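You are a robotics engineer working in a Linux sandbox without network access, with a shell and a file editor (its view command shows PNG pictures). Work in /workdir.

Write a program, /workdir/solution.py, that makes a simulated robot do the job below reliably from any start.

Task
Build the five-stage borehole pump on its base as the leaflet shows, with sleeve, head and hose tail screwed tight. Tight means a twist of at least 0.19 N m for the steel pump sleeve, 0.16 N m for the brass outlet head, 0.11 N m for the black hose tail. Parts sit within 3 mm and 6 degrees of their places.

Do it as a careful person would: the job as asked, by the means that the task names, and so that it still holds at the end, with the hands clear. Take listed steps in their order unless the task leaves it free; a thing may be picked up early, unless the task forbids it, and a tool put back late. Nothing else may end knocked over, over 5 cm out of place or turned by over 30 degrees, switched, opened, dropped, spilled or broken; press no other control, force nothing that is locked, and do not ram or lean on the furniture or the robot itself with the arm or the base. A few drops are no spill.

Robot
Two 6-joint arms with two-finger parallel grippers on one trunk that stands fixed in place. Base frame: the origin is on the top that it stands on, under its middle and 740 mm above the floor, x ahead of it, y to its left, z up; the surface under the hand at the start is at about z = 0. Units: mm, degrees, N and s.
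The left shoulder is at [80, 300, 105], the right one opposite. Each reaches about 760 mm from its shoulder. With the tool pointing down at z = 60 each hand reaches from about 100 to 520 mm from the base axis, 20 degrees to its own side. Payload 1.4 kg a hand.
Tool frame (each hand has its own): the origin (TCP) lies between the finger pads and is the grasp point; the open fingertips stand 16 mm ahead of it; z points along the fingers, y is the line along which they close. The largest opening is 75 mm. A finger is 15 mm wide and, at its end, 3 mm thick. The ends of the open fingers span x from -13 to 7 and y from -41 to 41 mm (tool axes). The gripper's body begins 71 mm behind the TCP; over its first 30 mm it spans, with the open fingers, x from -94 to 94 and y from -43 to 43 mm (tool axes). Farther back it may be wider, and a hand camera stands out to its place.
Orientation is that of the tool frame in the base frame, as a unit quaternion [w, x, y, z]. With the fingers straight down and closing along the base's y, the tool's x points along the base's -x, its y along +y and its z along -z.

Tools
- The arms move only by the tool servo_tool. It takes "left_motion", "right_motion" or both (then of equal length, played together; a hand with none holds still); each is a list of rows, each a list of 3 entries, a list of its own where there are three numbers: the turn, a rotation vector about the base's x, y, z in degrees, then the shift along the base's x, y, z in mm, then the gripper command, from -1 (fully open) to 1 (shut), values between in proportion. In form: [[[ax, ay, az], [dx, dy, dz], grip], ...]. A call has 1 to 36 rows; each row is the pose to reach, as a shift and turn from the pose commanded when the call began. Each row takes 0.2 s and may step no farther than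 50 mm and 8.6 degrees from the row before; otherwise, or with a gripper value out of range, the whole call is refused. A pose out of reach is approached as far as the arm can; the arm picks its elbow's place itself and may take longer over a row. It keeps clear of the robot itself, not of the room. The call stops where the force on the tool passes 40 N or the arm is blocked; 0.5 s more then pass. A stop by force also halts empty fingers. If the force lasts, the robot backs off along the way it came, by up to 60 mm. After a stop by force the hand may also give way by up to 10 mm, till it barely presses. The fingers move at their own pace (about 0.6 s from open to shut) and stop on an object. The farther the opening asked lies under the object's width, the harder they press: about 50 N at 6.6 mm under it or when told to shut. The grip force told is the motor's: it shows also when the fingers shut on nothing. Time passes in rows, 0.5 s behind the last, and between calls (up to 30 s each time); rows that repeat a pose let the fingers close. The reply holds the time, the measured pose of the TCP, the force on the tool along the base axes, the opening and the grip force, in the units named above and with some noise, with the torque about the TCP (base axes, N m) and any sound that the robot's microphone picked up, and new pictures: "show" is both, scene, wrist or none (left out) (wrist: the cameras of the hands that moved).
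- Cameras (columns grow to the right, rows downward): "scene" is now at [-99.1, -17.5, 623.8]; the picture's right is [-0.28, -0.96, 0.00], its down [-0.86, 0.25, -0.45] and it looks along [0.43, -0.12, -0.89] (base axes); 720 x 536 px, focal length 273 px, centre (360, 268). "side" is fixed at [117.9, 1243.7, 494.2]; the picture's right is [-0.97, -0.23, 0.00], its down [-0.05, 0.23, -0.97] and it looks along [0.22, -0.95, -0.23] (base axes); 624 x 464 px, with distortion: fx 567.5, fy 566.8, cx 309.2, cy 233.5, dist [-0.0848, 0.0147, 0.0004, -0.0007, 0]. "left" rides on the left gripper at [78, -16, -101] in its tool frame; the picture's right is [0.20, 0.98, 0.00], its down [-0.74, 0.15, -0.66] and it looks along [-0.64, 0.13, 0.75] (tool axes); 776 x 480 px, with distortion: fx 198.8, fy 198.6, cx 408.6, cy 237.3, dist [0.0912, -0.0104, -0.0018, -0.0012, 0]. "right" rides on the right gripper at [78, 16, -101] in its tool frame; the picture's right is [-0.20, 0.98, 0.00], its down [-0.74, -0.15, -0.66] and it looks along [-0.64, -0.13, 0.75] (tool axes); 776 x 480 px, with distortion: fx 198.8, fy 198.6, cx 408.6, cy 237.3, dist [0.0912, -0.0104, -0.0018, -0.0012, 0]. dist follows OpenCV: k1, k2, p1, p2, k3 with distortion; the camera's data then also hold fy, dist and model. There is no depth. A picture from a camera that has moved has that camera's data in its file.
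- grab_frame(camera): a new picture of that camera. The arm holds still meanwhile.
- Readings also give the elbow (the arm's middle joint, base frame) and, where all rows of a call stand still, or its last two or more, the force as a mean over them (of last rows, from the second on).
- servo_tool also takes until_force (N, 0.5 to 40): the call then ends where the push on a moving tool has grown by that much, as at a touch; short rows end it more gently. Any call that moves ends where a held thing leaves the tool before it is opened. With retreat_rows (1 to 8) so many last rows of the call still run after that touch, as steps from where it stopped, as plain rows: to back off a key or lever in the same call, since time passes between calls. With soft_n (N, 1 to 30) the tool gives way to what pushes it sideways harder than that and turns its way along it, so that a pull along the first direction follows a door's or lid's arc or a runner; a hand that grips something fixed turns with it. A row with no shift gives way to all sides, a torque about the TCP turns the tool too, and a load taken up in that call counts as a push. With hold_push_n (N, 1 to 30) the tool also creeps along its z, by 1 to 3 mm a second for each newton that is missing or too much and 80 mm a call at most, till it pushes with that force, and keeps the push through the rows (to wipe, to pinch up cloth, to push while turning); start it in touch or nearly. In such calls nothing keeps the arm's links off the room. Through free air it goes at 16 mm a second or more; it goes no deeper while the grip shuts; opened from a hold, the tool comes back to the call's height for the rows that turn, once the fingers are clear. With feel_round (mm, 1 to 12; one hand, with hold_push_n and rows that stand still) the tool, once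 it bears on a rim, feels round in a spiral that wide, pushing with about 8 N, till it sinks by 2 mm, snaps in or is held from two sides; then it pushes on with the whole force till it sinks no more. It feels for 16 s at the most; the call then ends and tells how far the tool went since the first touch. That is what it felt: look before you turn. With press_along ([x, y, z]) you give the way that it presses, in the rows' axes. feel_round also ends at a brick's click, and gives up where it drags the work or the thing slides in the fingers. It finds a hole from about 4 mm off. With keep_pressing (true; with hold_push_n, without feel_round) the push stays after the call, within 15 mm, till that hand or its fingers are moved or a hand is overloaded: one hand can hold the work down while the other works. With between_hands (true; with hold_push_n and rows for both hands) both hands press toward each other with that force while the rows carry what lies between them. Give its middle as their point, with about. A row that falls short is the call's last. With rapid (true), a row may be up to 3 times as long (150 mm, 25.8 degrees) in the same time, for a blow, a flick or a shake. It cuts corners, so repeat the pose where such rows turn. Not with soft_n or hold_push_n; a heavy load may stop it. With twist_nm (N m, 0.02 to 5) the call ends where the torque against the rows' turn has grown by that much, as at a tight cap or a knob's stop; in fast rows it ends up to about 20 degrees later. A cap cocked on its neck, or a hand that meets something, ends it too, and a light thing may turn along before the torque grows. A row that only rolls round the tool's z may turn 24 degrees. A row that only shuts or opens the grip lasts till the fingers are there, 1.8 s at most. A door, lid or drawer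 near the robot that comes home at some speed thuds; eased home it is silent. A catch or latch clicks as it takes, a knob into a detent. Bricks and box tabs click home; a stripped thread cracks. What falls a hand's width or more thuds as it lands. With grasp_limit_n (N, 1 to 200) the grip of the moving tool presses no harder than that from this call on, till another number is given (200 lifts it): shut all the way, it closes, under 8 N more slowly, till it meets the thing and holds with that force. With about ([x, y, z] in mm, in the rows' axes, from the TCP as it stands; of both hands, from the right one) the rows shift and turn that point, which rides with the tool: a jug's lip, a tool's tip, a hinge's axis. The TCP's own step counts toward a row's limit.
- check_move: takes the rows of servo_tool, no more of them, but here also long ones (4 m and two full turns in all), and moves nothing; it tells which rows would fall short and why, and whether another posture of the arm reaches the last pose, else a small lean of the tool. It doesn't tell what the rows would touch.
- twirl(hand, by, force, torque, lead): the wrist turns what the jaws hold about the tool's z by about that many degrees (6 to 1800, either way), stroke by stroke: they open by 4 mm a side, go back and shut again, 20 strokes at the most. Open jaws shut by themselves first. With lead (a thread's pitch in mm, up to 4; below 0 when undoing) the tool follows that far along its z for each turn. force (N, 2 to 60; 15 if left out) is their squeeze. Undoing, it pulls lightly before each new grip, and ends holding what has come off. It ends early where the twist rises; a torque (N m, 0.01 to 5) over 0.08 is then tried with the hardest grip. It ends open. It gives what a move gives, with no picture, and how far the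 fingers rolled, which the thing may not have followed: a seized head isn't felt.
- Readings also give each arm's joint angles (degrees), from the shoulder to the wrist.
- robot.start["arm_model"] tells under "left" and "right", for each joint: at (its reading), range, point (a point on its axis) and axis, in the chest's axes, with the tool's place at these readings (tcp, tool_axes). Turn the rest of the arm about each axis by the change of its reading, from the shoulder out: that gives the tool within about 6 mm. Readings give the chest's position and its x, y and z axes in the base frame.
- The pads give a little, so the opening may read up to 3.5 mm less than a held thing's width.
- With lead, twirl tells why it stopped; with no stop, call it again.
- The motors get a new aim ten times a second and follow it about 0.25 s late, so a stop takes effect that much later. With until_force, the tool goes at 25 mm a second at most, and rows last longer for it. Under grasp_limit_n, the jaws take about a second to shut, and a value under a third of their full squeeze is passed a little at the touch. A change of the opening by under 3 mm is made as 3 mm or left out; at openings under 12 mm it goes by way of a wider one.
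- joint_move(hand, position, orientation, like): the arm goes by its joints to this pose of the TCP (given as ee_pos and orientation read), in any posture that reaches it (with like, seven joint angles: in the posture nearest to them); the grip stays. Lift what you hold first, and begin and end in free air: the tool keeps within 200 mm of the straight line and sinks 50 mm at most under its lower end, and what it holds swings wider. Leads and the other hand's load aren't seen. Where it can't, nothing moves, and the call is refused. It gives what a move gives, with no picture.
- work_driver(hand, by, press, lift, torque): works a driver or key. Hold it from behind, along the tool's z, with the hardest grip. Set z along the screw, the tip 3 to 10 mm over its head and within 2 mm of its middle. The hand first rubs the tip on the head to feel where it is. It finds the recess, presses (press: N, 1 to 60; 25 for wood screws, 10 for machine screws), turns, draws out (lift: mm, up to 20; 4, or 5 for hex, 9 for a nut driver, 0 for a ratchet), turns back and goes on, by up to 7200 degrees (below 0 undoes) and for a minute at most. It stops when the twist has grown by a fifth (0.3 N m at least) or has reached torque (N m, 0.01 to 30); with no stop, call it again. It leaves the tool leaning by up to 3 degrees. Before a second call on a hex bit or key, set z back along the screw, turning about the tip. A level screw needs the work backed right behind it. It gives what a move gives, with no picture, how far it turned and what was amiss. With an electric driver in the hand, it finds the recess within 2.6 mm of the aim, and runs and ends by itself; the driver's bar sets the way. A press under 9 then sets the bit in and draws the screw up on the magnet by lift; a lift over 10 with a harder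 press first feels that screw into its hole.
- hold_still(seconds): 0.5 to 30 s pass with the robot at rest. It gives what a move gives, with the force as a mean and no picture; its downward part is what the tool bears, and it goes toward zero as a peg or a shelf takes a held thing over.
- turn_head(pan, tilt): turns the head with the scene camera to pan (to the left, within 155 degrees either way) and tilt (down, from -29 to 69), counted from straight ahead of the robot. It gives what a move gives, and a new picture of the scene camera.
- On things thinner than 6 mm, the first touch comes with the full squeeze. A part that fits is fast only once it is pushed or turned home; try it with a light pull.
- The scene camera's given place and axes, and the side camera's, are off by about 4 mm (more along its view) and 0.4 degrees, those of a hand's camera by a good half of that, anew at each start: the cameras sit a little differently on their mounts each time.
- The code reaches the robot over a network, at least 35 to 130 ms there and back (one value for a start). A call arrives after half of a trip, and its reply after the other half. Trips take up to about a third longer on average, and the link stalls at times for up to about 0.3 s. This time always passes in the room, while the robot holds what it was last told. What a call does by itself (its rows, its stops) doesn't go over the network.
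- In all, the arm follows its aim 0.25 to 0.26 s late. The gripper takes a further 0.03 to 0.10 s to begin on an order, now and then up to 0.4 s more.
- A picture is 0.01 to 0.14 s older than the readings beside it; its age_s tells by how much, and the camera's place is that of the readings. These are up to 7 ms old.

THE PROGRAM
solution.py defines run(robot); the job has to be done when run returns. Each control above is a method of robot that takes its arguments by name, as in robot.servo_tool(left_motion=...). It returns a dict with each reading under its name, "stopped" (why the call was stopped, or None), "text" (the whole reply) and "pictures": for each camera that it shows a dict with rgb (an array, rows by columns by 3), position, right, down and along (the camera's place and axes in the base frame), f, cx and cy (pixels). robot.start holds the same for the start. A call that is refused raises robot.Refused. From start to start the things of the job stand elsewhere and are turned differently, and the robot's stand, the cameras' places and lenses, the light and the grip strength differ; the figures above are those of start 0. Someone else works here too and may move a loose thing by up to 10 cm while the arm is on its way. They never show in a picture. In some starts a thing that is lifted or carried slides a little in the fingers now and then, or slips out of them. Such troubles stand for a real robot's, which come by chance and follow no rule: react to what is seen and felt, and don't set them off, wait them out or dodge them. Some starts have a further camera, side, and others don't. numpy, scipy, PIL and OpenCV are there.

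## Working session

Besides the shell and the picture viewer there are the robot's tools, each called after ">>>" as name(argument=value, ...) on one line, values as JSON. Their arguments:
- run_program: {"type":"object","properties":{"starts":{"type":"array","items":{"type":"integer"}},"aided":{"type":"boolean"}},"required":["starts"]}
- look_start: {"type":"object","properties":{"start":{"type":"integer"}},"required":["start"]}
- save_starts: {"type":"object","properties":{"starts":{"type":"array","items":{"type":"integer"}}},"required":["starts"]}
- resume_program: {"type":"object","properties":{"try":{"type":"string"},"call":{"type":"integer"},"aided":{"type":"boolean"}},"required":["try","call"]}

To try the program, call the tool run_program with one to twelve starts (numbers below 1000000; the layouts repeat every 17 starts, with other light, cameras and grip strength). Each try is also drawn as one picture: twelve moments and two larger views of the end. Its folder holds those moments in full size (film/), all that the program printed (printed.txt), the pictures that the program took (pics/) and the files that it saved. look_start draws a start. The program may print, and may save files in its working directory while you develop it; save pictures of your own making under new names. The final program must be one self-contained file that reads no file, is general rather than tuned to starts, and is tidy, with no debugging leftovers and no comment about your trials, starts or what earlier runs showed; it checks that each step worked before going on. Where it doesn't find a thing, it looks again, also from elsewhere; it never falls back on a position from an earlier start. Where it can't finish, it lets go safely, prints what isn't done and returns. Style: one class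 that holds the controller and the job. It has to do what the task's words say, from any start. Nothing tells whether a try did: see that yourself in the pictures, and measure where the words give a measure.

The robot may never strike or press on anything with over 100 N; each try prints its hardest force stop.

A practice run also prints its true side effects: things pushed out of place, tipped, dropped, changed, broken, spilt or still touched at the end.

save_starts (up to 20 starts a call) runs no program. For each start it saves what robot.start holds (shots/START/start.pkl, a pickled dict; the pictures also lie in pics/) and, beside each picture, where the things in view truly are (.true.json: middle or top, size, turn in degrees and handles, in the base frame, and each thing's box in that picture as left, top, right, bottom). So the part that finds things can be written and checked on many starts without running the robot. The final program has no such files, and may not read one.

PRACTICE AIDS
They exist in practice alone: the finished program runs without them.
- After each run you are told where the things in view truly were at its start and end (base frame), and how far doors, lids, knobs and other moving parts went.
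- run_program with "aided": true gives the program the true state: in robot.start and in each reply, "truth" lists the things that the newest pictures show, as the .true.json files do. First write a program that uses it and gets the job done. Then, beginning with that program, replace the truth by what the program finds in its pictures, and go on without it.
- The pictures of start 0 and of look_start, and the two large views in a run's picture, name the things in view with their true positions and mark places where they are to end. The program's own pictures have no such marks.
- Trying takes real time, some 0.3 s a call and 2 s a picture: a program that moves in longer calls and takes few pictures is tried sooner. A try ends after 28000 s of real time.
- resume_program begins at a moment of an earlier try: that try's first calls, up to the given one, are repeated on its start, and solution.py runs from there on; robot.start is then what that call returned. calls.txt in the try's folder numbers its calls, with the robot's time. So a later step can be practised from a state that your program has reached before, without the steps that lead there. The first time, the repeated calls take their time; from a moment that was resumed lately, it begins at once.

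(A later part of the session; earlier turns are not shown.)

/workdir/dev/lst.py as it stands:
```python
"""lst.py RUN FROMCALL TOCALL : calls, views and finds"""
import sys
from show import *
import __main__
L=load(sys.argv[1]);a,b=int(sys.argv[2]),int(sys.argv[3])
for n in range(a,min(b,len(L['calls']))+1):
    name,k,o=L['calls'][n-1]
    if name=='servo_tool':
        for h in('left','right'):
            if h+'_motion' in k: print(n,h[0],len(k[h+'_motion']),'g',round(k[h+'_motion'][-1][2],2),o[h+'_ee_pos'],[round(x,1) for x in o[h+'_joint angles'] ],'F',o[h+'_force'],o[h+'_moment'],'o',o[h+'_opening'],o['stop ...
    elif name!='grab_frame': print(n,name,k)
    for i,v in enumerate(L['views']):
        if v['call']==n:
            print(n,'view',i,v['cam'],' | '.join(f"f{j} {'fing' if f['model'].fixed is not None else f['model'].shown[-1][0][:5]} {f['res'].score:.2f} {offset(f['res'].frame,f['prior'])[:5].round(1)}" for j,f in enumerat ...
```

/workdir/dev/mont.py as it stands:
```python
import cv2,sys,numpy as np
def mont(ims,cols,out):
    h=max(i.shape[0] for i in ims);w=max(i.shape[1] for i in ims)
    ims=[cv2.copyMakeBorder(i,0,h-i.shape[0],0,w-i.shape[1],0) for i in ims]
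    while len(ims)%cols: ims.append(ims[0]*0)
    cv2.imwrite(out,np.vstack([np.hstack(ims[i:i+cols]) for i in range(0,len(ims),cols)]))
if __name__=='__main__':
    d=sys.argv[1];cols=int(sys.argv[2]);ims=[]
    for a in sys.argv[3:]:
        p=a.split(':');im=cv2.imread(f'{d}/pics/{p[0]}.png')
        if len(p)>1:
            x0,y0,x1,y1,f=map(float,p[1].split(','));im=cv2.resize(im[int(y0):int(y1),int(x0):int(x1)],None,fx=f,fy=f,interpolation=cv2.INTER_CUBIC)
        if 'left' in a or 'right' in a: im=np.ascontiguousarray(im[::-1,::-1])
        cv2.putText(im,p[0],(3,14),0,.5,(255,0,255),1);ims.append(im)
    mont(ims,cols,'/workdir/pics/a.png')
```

```bash
cd /workdir/dev; awk -F'[[ ]' '$2>=555' ../runs/037_start206/out.txt | cut -c1-200 | head -80; sed -n 292,386p src/d_job.py
```

```text
[559 1451s v203 f352]   enter True calls 7 rim 177.3 l [ -0.1   2.4 166.5] tilt [-0.4  0.1] F [-0.4 -0.1 -1.9] o 59.5
[576 1481s v205 f365]   inspect [ 0.  -0.   0.1 -1.3  0.9] 3.0 TRUE slee [370.0, -20.0] [67.0, 194.0] y-60.0 t0
[576 1481s v205 f365] ===== 13 tighten  
[587 1521s v206 f366]    stroke 100 tw 0.00 [-1.3 -3.9 64.9]
[594 1537s v206 f366]    stroke 100 tw 0.00 [-2.  -0.9 65.3]
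[601 1552s v206 f366]    stroke 100 tw 0.00 [-1.5 -0.5 64.3]
[608 1568s v206 f366]    stroke 100 tw 0.00 [-2.7  0.3 63.4]
[615 1584s v206 f366]    stroke 100 tw 0.00 [-2.4  0.1 64.9]
[622 1600s v206 f366]    stroke 100 tw 0.00 [-2.8  0.5 63.5]
[631 1618s v206 f366]    stroke 100 tw 0.00 [-2.   0.6 62.4]
[640 1636s v206 f366]    stroke 100 tw 0.00 [-3.9  0.4 61. ]
[649 1654s v206 f366]    stroke 100 tw 0.00 [-1.1  0.5 62.2]
[658 1672s v206 f366]    stroke 100 tw 0.00 [-4.2  0.3 60.5]
[672 1697s v206 f366]    stroke 78 tw 0.92 [-1.1 -0.1 60.9]
[678 1708s v206 f366]    stroke 6 tw 1.02 [ 1.3  5.2 61.2]
[681 1713s v206 f366]   screwed sleeve right 3.0111111111111106
[681 1713s v206 f366] ===== 13 head  
[683 1718s v207 f366]  pick r h44 c23 head [ 508. -130.   19.] t0 b0 s1.46
[697 1743s v212 f373]    sight r [  0.4   3.3 195.7] tilt [ 0.8 -0.1] F [ 1.4  0.7 -1.8] o 59.2 TRUE head [368.0, -17.0] [197.0, 235.0] y-91.0 t0
[700 1746s v214 f377]    sight r [ -0.6  -1.2 192.8] tilt [-0.5  0.1] F [ 1.3 -0.1 -0.7] o 59.2 TRUE head [370.0, -21.0] [194.0, 233.0] y-91.0 t1
[703 1749s v216 f381]    sight r [  1.4   2.1 186.9] tilt [-0.6 -0.3] F [-1.3 -0.4  1.3] o 59.2 TRUE head [370.0, -18.0] [188.0, 227.0] y-90.0 t1
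[706 1752s v218 f385]    sight r [ -0.8   1.  190.3] tilt [-0.2 -0. ] F [-2.1 -0.1 -4.1] o 59.2 TRUE head [369.0, -20.0] [192.0, 231.0] y-90.0 t1
[709 1755s v220 f389]    sight r [ -0.4  -0.1 184.3] tilt [ 0.5 -0.1] F [-0.3  1.3  1.1] o 59.2 TRUE head [370.0, -20.0] [186.0, 224.0] y-90.0 t0
[709 1755s v220 f389]   enter True calls 12 rim 187.5 r [ -0.4  -0.1 184.3] tilt [ 0.5 -0.1] F [-0.3  1.3  1.1] o 59.2
[713 1760s v222 f394]   inspect [-0.3 -0.1  0.  -0.4  0.3] 3.0 TRUE head [370.0, -20.0] [186.0, 224.0] y-90.0 t0
[713 1760s v222 f394] ===== 14 tighten  
[725 1788s v223 f395]    stroke 100 tw 0.00 [  2.5  -5.2 182.1]
[735 1807s v223 f395]    stroke 100 tw 0.00 [  0.2  -1.3 185.4]
[742 1822s v223 f395]    stroke 100 tw 0.00 [ -0.8  -0.2 182.1]
[749 1838s v223 f395]    stroke 100 tw 0.00 [ -1.3   0.2 182.9]
[756 1854s v223 f395]    stroke 100 tw 0.00 [ -1.3  -0.2 183. ]
[763 1869s v223 f395]    stroke 100 tw 0.00 [ -0.2  -0.2 182.4]
[772 1888s v223 f395]    stroke 100 tw 0.00 [ -0.9   0.2 182.2]
[783 1908s v223 f395]    stroke 100 tw 0.00 [ -0.2   0.4 181.4]
[792 1926s v223 f395]    stroke 100 tw 0.00 [ -1.5   0.2 182.6]
[801 1944s v223 f395]    stroke 100 tw 0.00 [ -0.9   0.1 181.1]
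[816 1970s v223 f395]    stroke 78 tw 0.60 [ -2.3  -0.1 179.6]
[822 1981s v223 f395]    stroke 6 tw 0.57 [ -0.9   2.4 179.1]
[825 1986s v223 f395]   screwed head right 3.0111111111111106
[825 1986s v223 f395] ===== 14 valve  
[827 1991s v224 f395]  pick r h40 c41 valve [ 353. -102.   13.] t0 b0 s1.71
[855 2034s v237 f418]   enter True calls 14 rim 218.0 r [ -0.3  -1.1 207. ] tilt [-0.6 -0.1] F [ 1.1 -0.3  0.9] o 10.9
[860 2039s v239 f422]   inspect [ 0.4 -0.4  0.1  0.1 -0.6] 3.0 TRUE valv [370.0, -21.0] [208.0, 234.0] y110.0 t0
[860 2039s v239 f422] ===== 15 tail  
[863 2047s v240 f422]  pick r h44 c22 tail [ 501. -237.   23.] t0 b0 s1.53
[877 2069s v245 f429]    sight r [ -0.6   4.4 240.7] tilt [0.4 0. ] F [ 1.3 -0.2  1.3] o 23.5 TRUE tail [367.0, -17.0] [241.0, 288.0] y-98.0 t0
[881 2074s v247 f433]    sight r [ -1.3  -0.7 222.5] tilt [0.4 0.1] F [2.1 0.4 1.6] o 23.5 TRUE tail [370.0, -21.0] [224.0, 270.0] y-97.0 t0
[884 2077s v249 f437]    sight r [ -0.2   0.2 212. ] tilt [-0.1  0. ] F [2.4 0.5 3.2] o 23.5 TRUE tail [370.0, -20.0] [213.0, 259.0] y-98.0 t0
[884 2077s v249 f437]   enter True calls 6 rim 218.0 r [ -0.2   0.2 212. ] tilt [-0.1  0. ] F [2.4 0.5 3.2] o 23.5
[888 2082s v251 f441]   inspect [-0.1  0.1  1.1  0.2 -0. ] 3.0 TRUE tail [370.0, -20.0] [213.0, 259.0] y-98.0 t0
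[888 2082s v251 f441] ===== 16 tighten  
[899 2109s v252 f442]    stroke 100 tw 0.00 [  1.4  -3.  211.1]
[907 2125s v252 f442]    stroke 100 tw 0.00 [ -0.5  -1.  210.6]
[914 2141s v252 f442]    stroke 100 tw 0.00 [ -1.1  -0.4 208.9]
[921 2157s v252 f442]    stroke 100 tw 0.00 [ -1.2   0.  210.3]
[928 2173s v252 f442]    stroke 100 tw 0.00 [ -1.    0.2 210.7]
[935 2188s v252 f442]    stroke 100 tw 0.00 [ -1.9   0.1 209.2]
[944 2206s v252 f442]    stroke 100 tw 0.00 [ -1.1   0.4 209.9]
[954 2226s v252 f442]    stroke 100 tw 0.00 [ -1.6   0.3 208.2]
[964 2244s v252 f442]    stroke 100 tw 0.00 [ -0.8   0.3 209.2]
[973 2262s v252 f442]    stroke 100 tw 0.00 [ -0.9   0.2 208.1]
[983 2282s v252 f442]    stroke 80 tw 0.90 [  0.3   0.5 207.8]
[989 2293s v252 f442]    stroke 6 tw 0.98 [ -0.3   2.2 208.5]
[992 2298s v252 f442]   screwed tail right 3.016666666666666
The pump is built.
sim 2306 real 5161 cpu 697

    def peer(self, arm, spot, back, level, pitch, swing=0, enough=25):
        """Takes the hand to where its camera sees the spot, if it can stand there with enough room."""
        toward, obstacles = bearing(spot - arm.points[0]) + swing, self.obstacles(arm)
        for more in (0, 8, 16):
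            axes = rot(UP * toward) @ leaning(pitch + more)
            joints = joints_for(arm, pose(spot - back * heading(toward) + UP * level, axes))
            if joints is not None and self.room(arm, joints, obstacles) > enough:
                return self.travel(arm, joints)
        return False

    def learn_arm(self, arm):
        """Looks at the base from several poses, to find how far the arm's joints are off their readings."""
        looks = [(150, 170, 30, 0), (80, 130, 42, -35), (80, 130, 42, 35), (200, 75, 30, 0), (70, 110, 55, 0),
                 (75, 195, 32, 0), (170, 200, 30, 25), (170, 200, 30, -25), (110, 200, 35, 0)]
        anchor, model = self.base @ pose(UP * 50), shape([(kind, z - 50) for kind, z in BARE_BASE])
        for look in looks:
            if len(arm.sights) >= 6 or not self.peer(arm, self.base[:3, 3], *look, enough=20 if arm.sights else 45):
                continue
            view = self.look(arm)
            for part in self.parts:
                paint_part(view.hidden, view, part.kind, part.frame)
            if len(arm.sights) < 2:
                found = find(view, model, anchor, [18, 18, 18, 5, 5, 5], box(*[[-5, 0, 5]] * 3), 12)
            else:
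                found = find(view, model, anchor, [6, 6, 6, 2, 2, 2], tries=8)
            if found.score > 0.44:
                spread = inv(found.weight) + np.diag([1, 1, 1, 0.3, 0.3, 0.3]) ** 2
                root = np.linalg.cholesky(inv(spread)).T
                arm.sights.append((arm.joints, inv(view.frame) @ found.frame, anchor, root))
                calibrate(arm)
        self.park(arm)

    def remaining(self):
        return STEPS[len(self.built) - len(BARE_BASE):]

    def loose(self, kind):
        return [part for part in self.parts if part.kind == kind]

    def forget(self, part):
        self.parts = [other for other in self.parts if other is not part]

    def belief(self, part):
        """A find's score, lessened far from the pump and where such a part was looked for in vain."""
        spot = spot_of(part)
        misses = sum(kind == part.kind and norm(place - spot) < 20 for kind, place in self.misses)
        return part.score - 0.36 * misses - max(abs(spot[1] - self.base[1, 3]) - 460, 0) / 200

    def claim(self, part):
        """A find's claim to its place. The sleeve's is stronger, as its sheen can look like other parts."""
        return self.belief(part) - 0.9 + (part.kind == "sleeve")

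    def map_of(self, found):
        """Those of the finds that are likely, are needed and don't stand in the place of a better one."""
        wanted, parts, taken = [kind for kind, _ in self.remaining()], [], [TRUNK] + self.furniture
        for part in sorted(found, key=self.claim, reverse=True):
            likely = part.kind in wanted and self.belief(part) > (0.7 if part.kind in self.dropped else 0.9)
            if likely and clearance(spot_of(part)[None], np.array(taken)) > 0.5 * radius(part.kind):
                wanted.remove(part.kind)
                parts.append(part)
                taken += footprint(part)
        return parts

    def survey(self, arm=None):
        """Brings the map of loose parts up to date from a new picture; what that doesn't show stays as it was."""
        view = self.look(arm)
        for kind, z in self.built:
            paint_part(view.hidden, view, kind, self.base @ pose(UP * z), 1)
        paint(view.hidden, view, apply(self.base, box([-57, 57], [-57, 57], [0, 8])))
        paint(view.hidden, view, box([-60, 50], [-50, 50], [0, 50]))
        rows, columns = view.hidden.shape
        ground = on_level(view, np.mgrid[:rows:4, :columns:4].transpose(1, 2, 0)[..., ::-1], 10)
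        near = np.min([norm(ground[..., :2] - other.points[0][:2], axis=2) for other in self.arms], 0) < 720
        near &= (ground[..., 0] > 20) & (abs(ground[..., 1] - self.base[1, 3]) < 600)
        near &= norm(ground - view.frame[:3, 3], axis=2) < 2 * view.frame[2, 3]
        region = cv2.resize(near.astype(np.uint8), None, fx=4, fy=4)[:rows, :columns]
        wood = bare_wood(view)
        if arm:
            for x, y, size, top in self.furniture:
                paint(region, view, box([x - size, x + size], [y - size, y + size], [0, top]), value=0)
        else:
            region *= 1 - self.backdrop
            bare = sample(wood.astype(np.float32), project(view, BENCH)) > 0.3
            self.bare = 10 * cv2.distanceTransform(np.pad(bare, 1).astype(np.uint8), cv2.DIST_L2, 5)[1:-1, 1:-1]
        clutter = np.where(view.hidden, 0.3, ~wood).astype(np.float32)
        found = [part for kind in sorted({kind for kind, _ in self.remaining()})
                 for part in spot_parts(view, kind, region, clutter, kind == "sleeve" or kind in self.dropped)]
        for part in found:  # from afar a small part's lies look alike, so it is upright till known to be otherwise
            if part.kind != "sleeve":
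                known = (old.frame for old in self.loose(part.kind) if fallen(old) and apart(old, part) < 16)
                part.frame = next(known, resting(part.kind, spot_of(part)))
        view.hidden |= 1 - region
        found += [part for part in self.parts if part.score == CLOSE_LOOK
                  or visible(view, project(view, rims(part.kind, part.frame))).mean() < 0.85]
        small = [part for part in found if part.kind != "sleeve"]
```

View /workdir/runs/037_start210/film.png

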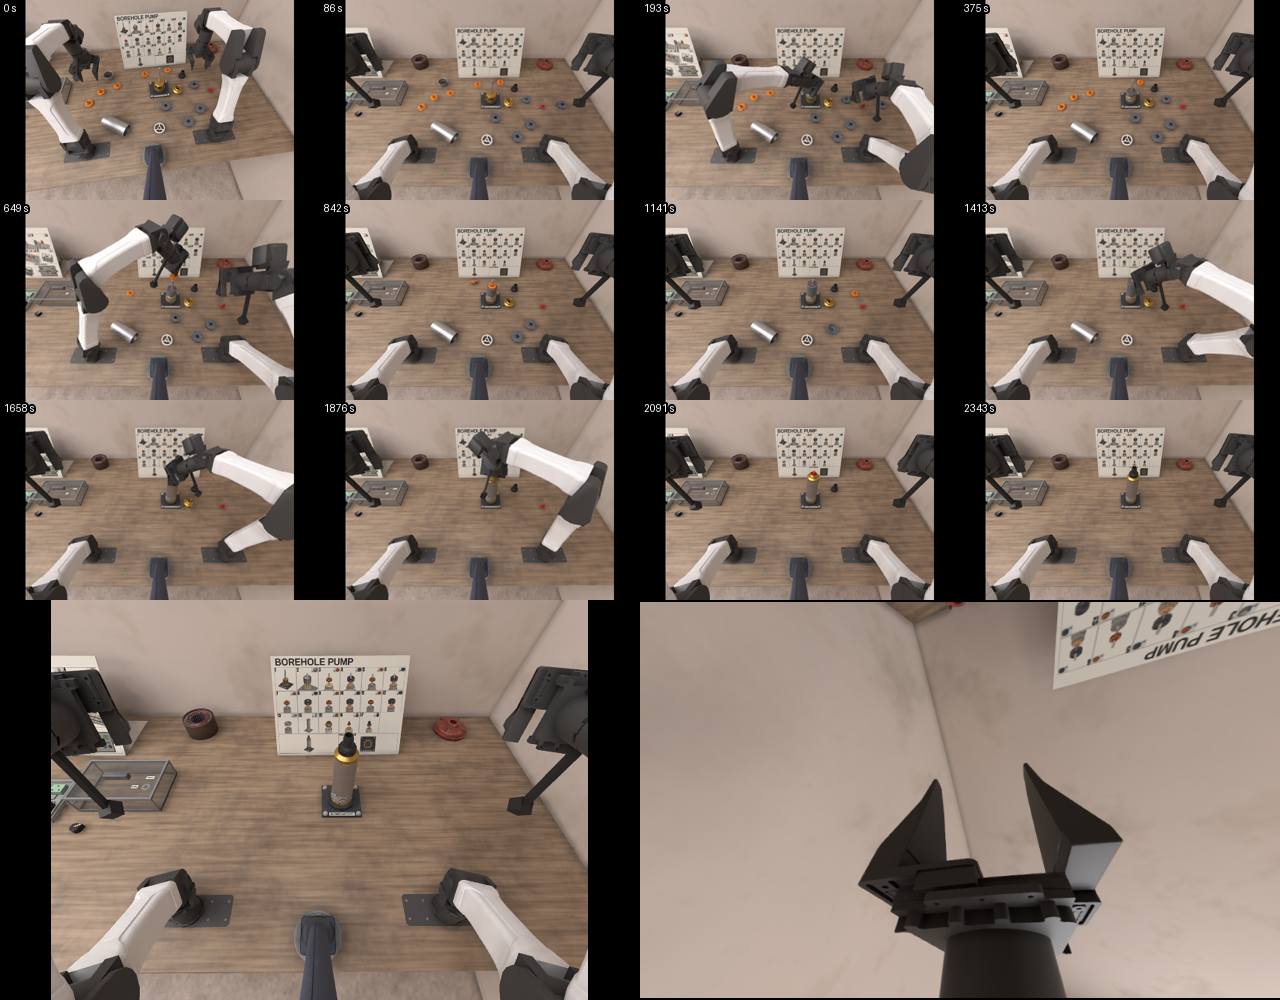

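```bash
cd /workdir/dev; for n in 204 205 206 207 208 209 210 211 212 213 214 215; do echo "== $n"; grep -E "spid" ../runs/037_start$n/out.txt | cut -c1-170 | tail -6; tail -1 ../runs/037_start$n/out.txt; done
```

```text
== 204
[489 1333s v177 f302] ===== 11 spider  
[492 1346s v178 f302]  pick l h40 c23 spider [524. 277.   6.] t0 b0 s1.62
[530 1436s v196 f334]   inspect [-0.8 -0.4  0.1 -0.3  0.2] 3.0 TRUE spid [370.0, -21.0] [167.0, 179.0] y-139.0 t0
sim 2318 real 5336 cpu 762
== 205
[563 1670s v186 f307]  DROP spider [382. 119. 138.]
[567 1678s v186 f307] ===== 11 spider  
[568 1678s v187 f307]   LIES [([372.0, 137.0, 6.0], 0)] ['spider [374. 134.   6.] t0 b0 s1.59']
[568 1678s v187 f307]  pick l h40 c21 spider [374. 134.   6.] t0 b0 s1.59
[570 1691s v188 f311]   LOCATE spider [373. 133.   4.] t0 b-88 s0.92 TRUE [372.0, 137.0, 6.0] y-179.0 t0
[593 1737s v198 f329]   inspect [-0.8  0.4  0.1 -0.3 -0.1] 3.0 TRUE spid [370.0, -20.0] [167.0, 179.0] y154.0 t0
sim 2700 real 8777 cpu 2811
== 206
[488 1251s v176 f307] ===== 11 spider  
[491 1263s v177 f307]  pick l h40 c21 spider [449. 235.   6.] t0 b0 s1.64
[519 1331s v190 f330]   inspect [-0.7  0.3  0.3 -0.2 -0.3] 3.0 TRUE spid [370.0, -20.0] [167.0, 179.0] y172.0 t0
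sim 2306 real 5161 cpu 697
== 207
[537 1429s v189 f339] ===== 11 spider  
[540 1441s v190 f339]  pick l h40 c26 spider [628. 316.   6.] t0 b0 s1.60
[554 1470s v193 f342] ===== 11 spider  
[555 1470s v194 f342]  pick l h40 c25 spider [615. 293.   6.] t0 b0 s1.59
[557 1480s v195 f346]   LOCATE spider [609. 293.   3.] t1 b-84 s0.90 TRUE [604.0, 298.0, 6.0] y101.0 t0
[577 1518s v203 f360]   inspect [-1.4 -0.3  0.2 -0.1 -0.3] 3.0 TRUE spid [370.0, -20.0] [167.0, 179.0] y54.0 t0
sim 2526 real 5771 cpu 844
== 208
[529 1422s v189 f349] ===== 11 spider  
[532 1435s v190 f349]  pick l h40 c23 spider [282. -19.   6.] t0 b0 s1.70
[556 1483s v200 f365]   inspect [-0.5 -0.2  0.3 -0.5 -0.1] 3.0 TRUE spid [371.0, -120.0] [167.0, 179.0] y-100.0 t0
sim 2413 real 5771 cpu 851
== 209
[643 1874s v234 f328] ===== 11 spider  
[646 1887s v235 f328]  pick l h40 c68 spider [377.  69.   6.] t0 b0 s1.66
[673 1939s v247 f348]   inspect [-0.4  0.3  0.3 -0.5 -0.2] 3.0 TRUE spid [370.0, -20.0] [167.0, 179.0] y18.0 t0
sim 2908 real 6430 cpu 1014
== 210
[527 1404s v177 f353] ===== 11 spider  
[530 1417s v178 f353]  pick r h40 c28 spider [128. -35.   6.] t0 b0 s1.73
sim 2343 real 5325 cpu 747
== 211
[613 1652s v227 f506] ===== 11 spider DOUBT 
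[617 1658s v229 f514] ===== 11 spider  
[620 1670s v230 f514]   LIES [([331.0, 73.0, 6.0], 180)] ['spider [344.  74.   6.] t0 b0 s1.65']
[620 1670s v230 f514]  pick l h40 c27 spider [344.  74.   6.] t0 b0 s1.65
[622 1680s v231 f518]   LOCATE spider [340.  70.   6.] t1 b-34 s0.69 TRUE [331.0, 73.0, 6.0] y-103.0 t180
[705 1855s v274 f605]   inspect [-1.4 -0.3  0.5 -0.7  1.1] 3.0 TRUE spid [370.0, -20.0] [167.0, 179.0] y-78.0 t180
sim 2781 real 6716 cpu 1169
== 212
[744 2045s v274 f617]  SET DOWN spider [ 400. -280.    6.] t0 b0 s2.00
[744 2045s v274 f617] ===== 11 spider  
[746 2049s v275 f617]  pick r h40 c20 spider [ 409. -280.    6.] t0 b0 s1.65
[768 2092s v284 f632]   inspect [ 0.1 -0.5  0.1  0.2  0.5] 3.0 TRUE spid [370.0, -20.0] [167.0, 179.0] y148.0 t0
[1287 3341s v353 f761] ===== 11 spider DOUBT 
[1292 3355s v355 f767]   INSPECT [ 0.3 -0.2  1.4  0.4  0.8] 3.0 TRUE spid [371.0, -20.0] [167.0, 179.0] y88.0 t0
sim 4274 real 9200 cpu 1438
== 213
[609 1957s v192 f327] ===== 11 spider  
[612 1970s v193 f327]  pick l h40 c21 spider [446. 233.   6.] t0 b0 s1.62
[642 2036s v207 f351]   inspect [-1.4 -0.8  0.  -0.1 -0.1] 3.0 TRUE spid [370.0, -20.0] [167.0, 179.0] y54.0 t0
sim 3044 real 11187 cpu 4892
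== 214
[430 1173s v153 f314] ===== 11 spider  
[433 1191s v154 f314]  pick l h40 c20 spider [406. 490.   6.] t0 b0 s1.51
[478 1302s v176 f354]   inspect [-0.7 -0.2  0.2 -0.5 -0. ] 3.0 TRUE spid [370.0, 80.0] [167.0, 179.0] y-158.0 t0
[995 2428s v220 f426] ===== 11 spider DOUBT 
[1000 2443s v222 f430]   INSPECT [-0.3  0.   0.3  0.1  0.6] 3.0 TRUE spid [370.0, 81.0] [167.0, 179.0] y173.0 t0
sim 3475 real 6758 cpu 859
== 215
[407 1053s v141 f269] ===== 11 spider  
[410 1068s v142 f269]  pick l h40 c20 spider [291.  70.   6.] t0 b0 s1.67
[432 1119s v151 f284]   inspect [-1.3 -0.4  0.7  0.1  0.4] 3.0 TRUE spid [370.0, -20.0] [167.0, 179.0] y29.0 t0
sim 2085 real 4699 cpu 632
```

View /workdir/runs/037_start206/film.png

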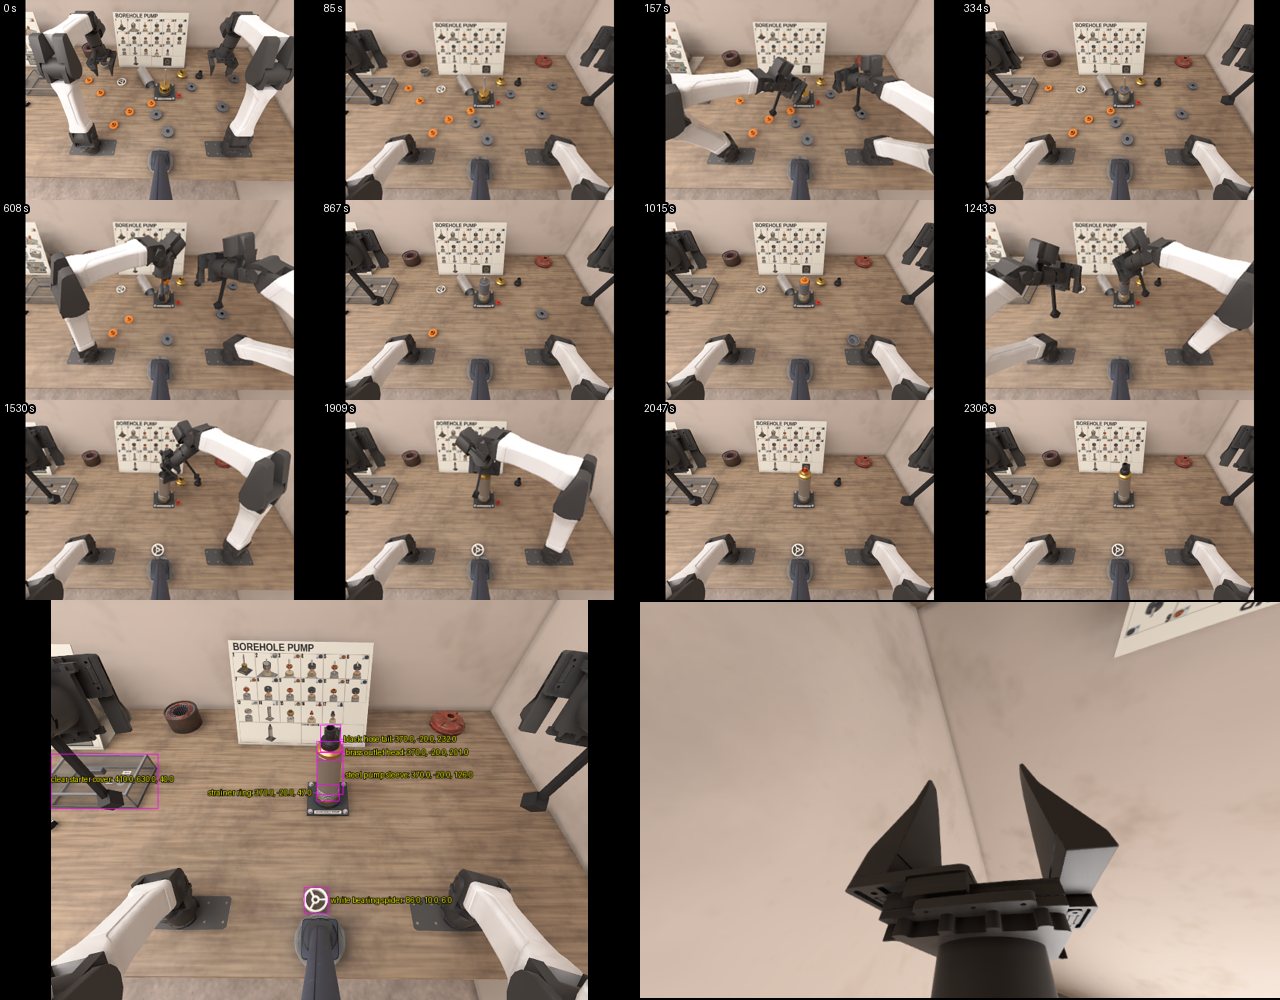

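```bash
cd /workdir/dev; cat show.py | head -40; python3 lst.py 037_start206 515 562 | cut -c1-190
```

```text
"""show.py RUN COLS SIZE item...   item: fN (find N overlay), vN[:span[:z]] (view N round the pump), wN (whole view)"""
import sys,pickle,glob,numpy as np,cv2
from sol import *
from mont import mont
np.set_printoptions(precision=2,suppress=True,linewidth=200)
def load(run): return pickle.load(open(glob.glob(f'/workdir/runs/{run}*/log.pkl')[0] if not glob.glob(f'/workdir/runs/{run}/log.pkl') else f'/workdir/runs/{run}/log.pkl','rb'))
def view_of(L,n,f=None):
    d=L['views'][n];e=f or d
    return SimpleNamespace(rgb=cv2.imdecode(d['png'],1).astype(np.float32),frame=e['frame'].copy(),hidden=cv2.imdecode(e['hidden'],0),tones=None,field=None,focal=d['focal'],centre=d['centre'],dist=d['dist'])
def zoom(view,centre,span,size,pts=(),text='',mask=False):
    C=view.frame[:3,3];a=unit(np.array(centre)-C);r=unit(np.cross(a,UP));d=np.cross(a,r);D=norm(centre-C)
    g=(np.arange(size)-size/2)*span/size;px=project(view,centre+g[None,:,None]*r+g[:,None,None]*d)
    im=np.clip(255*(np.clip(sample(view.rgb,px),0,255)/255)**.8,0,255).astype(np.uint8)[...,::-1].copy()
    if mask: im[cv2.Canny((sample(view.hidden.astype(np.float32),px)>.5).astype(np.uint8)*255,50,100)>0]=(255,200,0)
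    for k,p in enumerate(pts):
        q=p-C;z=q@a
        for u,v in zip(q@r/z*D*size/span+size/2,q@d/z*D*size/span+size/2): cv2.circle(im,(int(u*16),int(v*16)),14,[(0,255,0),(255,0,255),(255,255,0)][k%3],-1,cv2.LINE_AA,4)
    cv2.putText(im,text,(3,14),0,.5,(0,255,255),1)
    return im
def draw(L,it,size):
    p=it[1:].split(':');n=int(p[0])
    if it[0]=='f':
        f=L['finds'][n];v=view_of(L,f['view'],f);F=f['res'].frame;P=in_picture(v,edges(f['model'],v,F),F)[0]
        A=apply(F,edges(f['model'],v,F)[:,:3]);c=(A.min(0)+A.max(0))/2
        return zoom(v,c,float(p[1]) if len(p)>1 else max(np.ptp(A,axis=0).max()*1.35,60),size,[P],f"{it} v{f['view']} {f['res'].score:.2f}",True)
    v=view_of(L,n);d=L['views'][n]
    if it[0]=='w':
        im=v.rgb[...,::-1].astype(np.uint8);im=im if d['cam']=='scene' else im[::-1,::-1]
        return cv2.resize(im,None,fx=size/480,fy=size/480)
    top=max(z+height(k) for k,z in d['built'])
    return zoom(v,d['base'][:3,3]+UP*(float(p[2]) if len(p)>2 else top),float(p[1]) if len(p)>1 else 90,size,(),it+' '+d['cam'])
if __name__=='__main__':
    L=load(sys.argv[1]);mont([draw(L,it,int(sys.argv[3])) for it in sys.argv[4:]],int(sys.argv[2]),'/workdir/pics/a.png')
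515 l 8 g 1.0 [364.5, -24.9, 196.8] [47.2, 8.5, 0.0, 87.7, 39.5, 91.8, 3.2] F [1.4, -1.9, 1.4] [0.06, 0.04, 0.02] o 53.0 
516 l 3 g -1.0 [364.3, -25.4, 196.6] [47.2, 8.5, 0.0, 87.8, 39.4, 91.7, 3.2] F [0.2, 0.0, 1.9] [0.0, 0.04, 0.02] o 75.1 
517 l 10 g -1.0 [315.4, 24.3, 211.6] [47.6, -6.5, 0.0, 99.7, 42.1, 91.9, 3.5] F [0.9, -1.1, 0.6] [-0.02, -0.06, -0.01] o 75.1 
518 view 189 left f327 spide 0.85 [ 1.2 -1.   0.9 -0.2  0.1] | f328 diffu 0.59 [ 1.4 -0.8  0.8  0.2  0.7]
519 view 190 right f329 spide 0.82 [-1.1  0.4 -1.7 -0.4 -0.4] | f330 diffu 0.64 [-0.   0.9 -2.2 -0.5 -0.3]
520 r 11 g -1.0 [264.1, -354.8, 359.3] [-15.2, -45.0, 0.0, 100.1, 54.5, 89.9, 0.0] F [0.6, 0.6, -0.2] [-0.01, -0.04, 0.0] o 74.5 
521 l 14 g -1.0 [261.9, 355.9, 363.0] [-16.7, -45.3, 0.0, 99.7, 54.5, 88.3, -0.8] F [0.0, -0.2, 0.3] [0.03, -0.03, 0.02] o 75.1 
522 view 191 scene 
523 l 16 g -1.0 [458.0, 88.4, 100.8] [19.0, 45.8, 0.0, 48.4, 81.8, 76.9, 49.6] F [-2.0, 0.7, -2.0] [0.03, 0.0, -0.02] o 75.1 
524 view 192 left f331 sleev 0.81 [-3.3 -1.1 -0.7 -0.2  0.4]
525 l 7 g -1.0 [458.9, 86.7, 45.9] [19.1, 44.8, 0.0, 62.8, 67.8, 76.3, 48.2] F [-0.2, -0.8, 0.0] [0.0, 0.03, -0.01] o 75.1 
526 l 3 g -1.0 [457.1, 87.1, 36.8] [19.0, 45.2, 0.0, 64.3, 66.5, 76.1, 48.1] F [-0.5, 0.3, -0.1] [0.0, 0.01, -0.01] o 75.1 
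527 l 2 g -1.0 [454.4, 87.7, 37.8] [19.1, 45.1, 0.0, 64.3, 67.2, 76.1, 48.2] F [-0.5, 0.2, -1.0] [-0.02, -0.04, 0.02] o 75.1 
528 l 2 g -1.0 [457.7, 86.9, 39.1] [19.0, 45.1, 0.0, 64.0, 66.7, 76.1, 48.1] F [-1.0, 0.7, 0.2] [-0.02, -0.02, 0.01] o 75.1 
529 l 3 g 1.0 [457.6, 86.9, 39.0] [19.1, 45.1, 0.0, 63.9, 66.8, 76.2, 48.1] F [-0.5, 1.8, -0.2] [0.0, -0.03, 0.03] o 59.5 
530 l 4 g 1.0 [457.5, 86.9, 55.4] [19.1, 44.8, 0.0, 60.7, 70.3, 76.1, 48.1] F [0.0, -0.3, -3.6] [0.02, 0.01, 0.0] o 59.5 
531 l 6 g 1.0 [455.8, 87.6, 99.1] [19.0, 46.1, 0.0, 48.6, 81.9, 76.1, 48.1] F [-2.7, 1.1, -4.5] [-0.01, 0.0, -0.07] o 59.5 
532 view 193 left f332 sleev 0.66 [ 0.5  0.2 -0.1 -0.  -0.2]
533 l 12 g -1.0 [411.0, 67.4, 313.7] [25.5, 9.3, 0.0, 62.0, 63.3, 79.2, 39.7] F [1.9, -0.6, 2.2] [0.0, 0.0, -0.04] o 75.1 
534 l 1 g -1.0 [416.9, 66.4, 316.1] [25.6, 9.1, 0.0, 62.6, 61.2, 79.7, 38.7] F [1.7, 0.2, 1.5] [0.0, 0.01, 0.03] o 75.1 
535 l 5 g -1.0 [417.6, 66.0, 320.8] [25.5, 9.2, 0.0, 61.8, 61.1, 79.7, 38.7] F [-1.4, 0.7, -2.3] [0.02, -0.02, -0.01] o 75.1 
536 l 13 g -1.0 [262.0, 355.0, 358.3] [-16.2, -44.9, 0.0, 99.6, 55.5, 88.7, -0.3] F [-0.1, -1.9, 1.4] [-0.03, -0.01, -0.03] o 75.1 
537 r 5 g -1.0 [263.0, -353.3, 361.7] [-14.4, -45.2, 0.0, 99.7, 54.6, 90.3, 0.1] F [-0.2, 0.0, 0.0] [0.02, 0.03, 0.01] o 74.5 
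538 view 194 scene 
539 l 17 g -1.0 [518.2, 34.6, 112.2] [24.5, 45.0, 0.0, 48.2, 62.1, 83.8, 49.1] F [-2.4, 1.1, -0.9] [0.02, 0.01, 0.0] o 75.1 
540 view 195 left f333 sleev 0.58 [ 0.7  0.3 -1.3  0.3 -0.8] | f334 sleev 0.58 [ 0.7  0.3 -1.3  0.3 -0.8] | f335 sleev 0.58 [ 0.7  0.3 -1.3  0.3 -0.8] | f336 sleev 0.58 [ 0.7  0.3 -1.3  0.3 
541 l 8 g -1.0 [519.6, 35.1, 51.0] [24.6, 43.1, 0.0, 65.6, 45.6, 84.4, 49.2] F [0.8, -0.4, 1.0] [-0.01, 0.07, 0.03] o 75.1 
542 l 3 g -1.0 [520.3, 34.6, 43.7] [24.6, 43.4, 0.0, 66.7, 44.1, 84.3, 49.2] F [-0.2, -0.6, 1.7] [0.02, 0.05, -0.01] o 75.1 
543 l 3 g 1.0 [520.6, 34.7, 44.8] [24.6, 43.3, 0.0, 66.7, 44.1, 84.4, 49.2] F [-0.1, 0.4, 0.1] [0.0, 0.0, 0.02] o 59.5 
544 l 4 g 1.0 [519.6, 35.4, 60.3] [24.6, 43.1, 0.0, 63.4, 48.1, 84.3, 49.2] F [0.2, 0.8, -4.4] [0.0, 0.0, -0.06] o 59.5 
545 l 6 g 1.0 [517.5, 36.1, 104.2] [24.6, 43.5, 0.0, 52.6, 58.8, 84.3, 49.2] F [-3.7, 1.7, -3.4] [-0.01, -0.01, -0.01] o 59.5 
546 view 196 left f338 sleev 0.54 [ 0.6  0.1 -0.5 -0.   0.5]
547 l 20 g 1.0 [357.9, -17.1, 275.0] [48.2, -13.6, 0.0, 139.7, -48.6, 93.9, 0.6] F [1.1, -1.9, -2.0] [0.03, 0.05, 0.03] o 59.5 
548 r 10 g -1.0 [321.6, -192.5, 203.8] [25.1, -23.1, 0.0, 111.6, 51.0, 96.7, 8.0] F [0.2, -0.6, 0.8] [0.0, 0.02, 0.03] o 74.5 
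549 view 197 left f339 sleev 0.24 [ 3.4  0.3  7.9 -0.  -0.5] | f340 sleev 0.88 [  1.3   0.1   1.7  -0.  -18.2]
550 l 11 g 1.0 [352.9, -17.4, 269.6] [47.8, -16.6, 0.0, 126.4, -15.5, 91.9, 2.3] F [0.5, 0.2, -4.4] [0.0, 0.0, 0.01] o 59.5 
551 view 198 left f341 sleev 0.86 [ 0.1  0.1 -0.  -0.   0. ] | f342 spide 0.45 [-3.4  5.1 -7.7  0.   0. ]
552 view 199 right f343 sleev 0.84 [-2.9 -1.3 -1.6 -0.   0.1] | f344 spide 0.59 [ 1.9  0.5 -1.6 -0.8  0.9]
553 l 3 g 1.0 [355.7, -13.9, 267.7] [47.3, -16.7, 0.0, 127.2, -16.5, 92.1, 2.1] F [-0.8, -0.6, -1.3] [0.03, 0.05, 0.01] o 59.5 
554 view 200 left f345 sleev 0.86 [ 0.   0.  -0.2 -0.  -0.1] | f346 spide 0.18 [-1.7 -1.1 -7.  -0.1  0.2]
555 view 201 right f347 sleev 0.85 [-0.1 -2.3 -4.3 -0.1 -0.1] | f348 spide 0.62 [ 1.4  0.4 -1.4 -0.7  0.7]
556 l 2 g 1.0 [356.8, -14.4, 269.4] [47.4, -16.6, 0.0, 127.1, -16.9, 92.5, 2.2] F [-0.7, 0.5, -4.9] [0.0, 0.02, -0.02] o 59.5 
557 view 202 left f349 sleev 0.79 [ 0.  -0.1 -0.   0.   0.2] | f350 spide 0.24 [ 1.2 -0.5  0.4  0.5  0.2]
558 view 203 right f351 sleev 0.89 [ 0.8 -0.1  0.1 -0.1 -0.1] | f352 spide 0.61 [ 1.3  0.5 -1.5 -0.8  0.8]
559 l 8 g 1.0 [359.5, -13.8, 252.5] [47.0, -15.6, 0.0, 130.6, -21.6, 92.4, 2.2] F [-0.4, 0.2, -1.9] [0.05, 0.0, 0.0] o 59.5 
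560 l 7 g 1.0 [357.3, -15.6, 249.9] [47.5, -15.3, 0.0, 134.9, -30.3, 92.7, 2.3] F [-2.8, 1.9, 1.6] [0.25, 0.3, -0.04] o 59.5 
561 l 12 g 1.0 [361.8, -11.7, 254.6] [42.1, -15.3, 0.0, 130.1, -21.8, 80.3, 0.9] F [0.0, 0.1, -3.4] [-0.04, -0.03, 0.02] o 59.5 
562 l 4 g 1.0 [360.6, -13.8, 252.3] [42.5, -15.0, 0.0, 132.4, -26.4, 80.4, 0.9] F [-1.0, 1.0, -0.8] [0.02, 0.07, 0.01] o 59.5 
```

```bash
cd /workdir/dev; python3 show.py 037_start206 4 300 v191:140:150 v194:140:150 v195:140:150 v196:140:150 v197:140:150 v199:140:150 v201:140:150 v203:140:150 f342 f344 f348 f352
```

```text
(no output)
```

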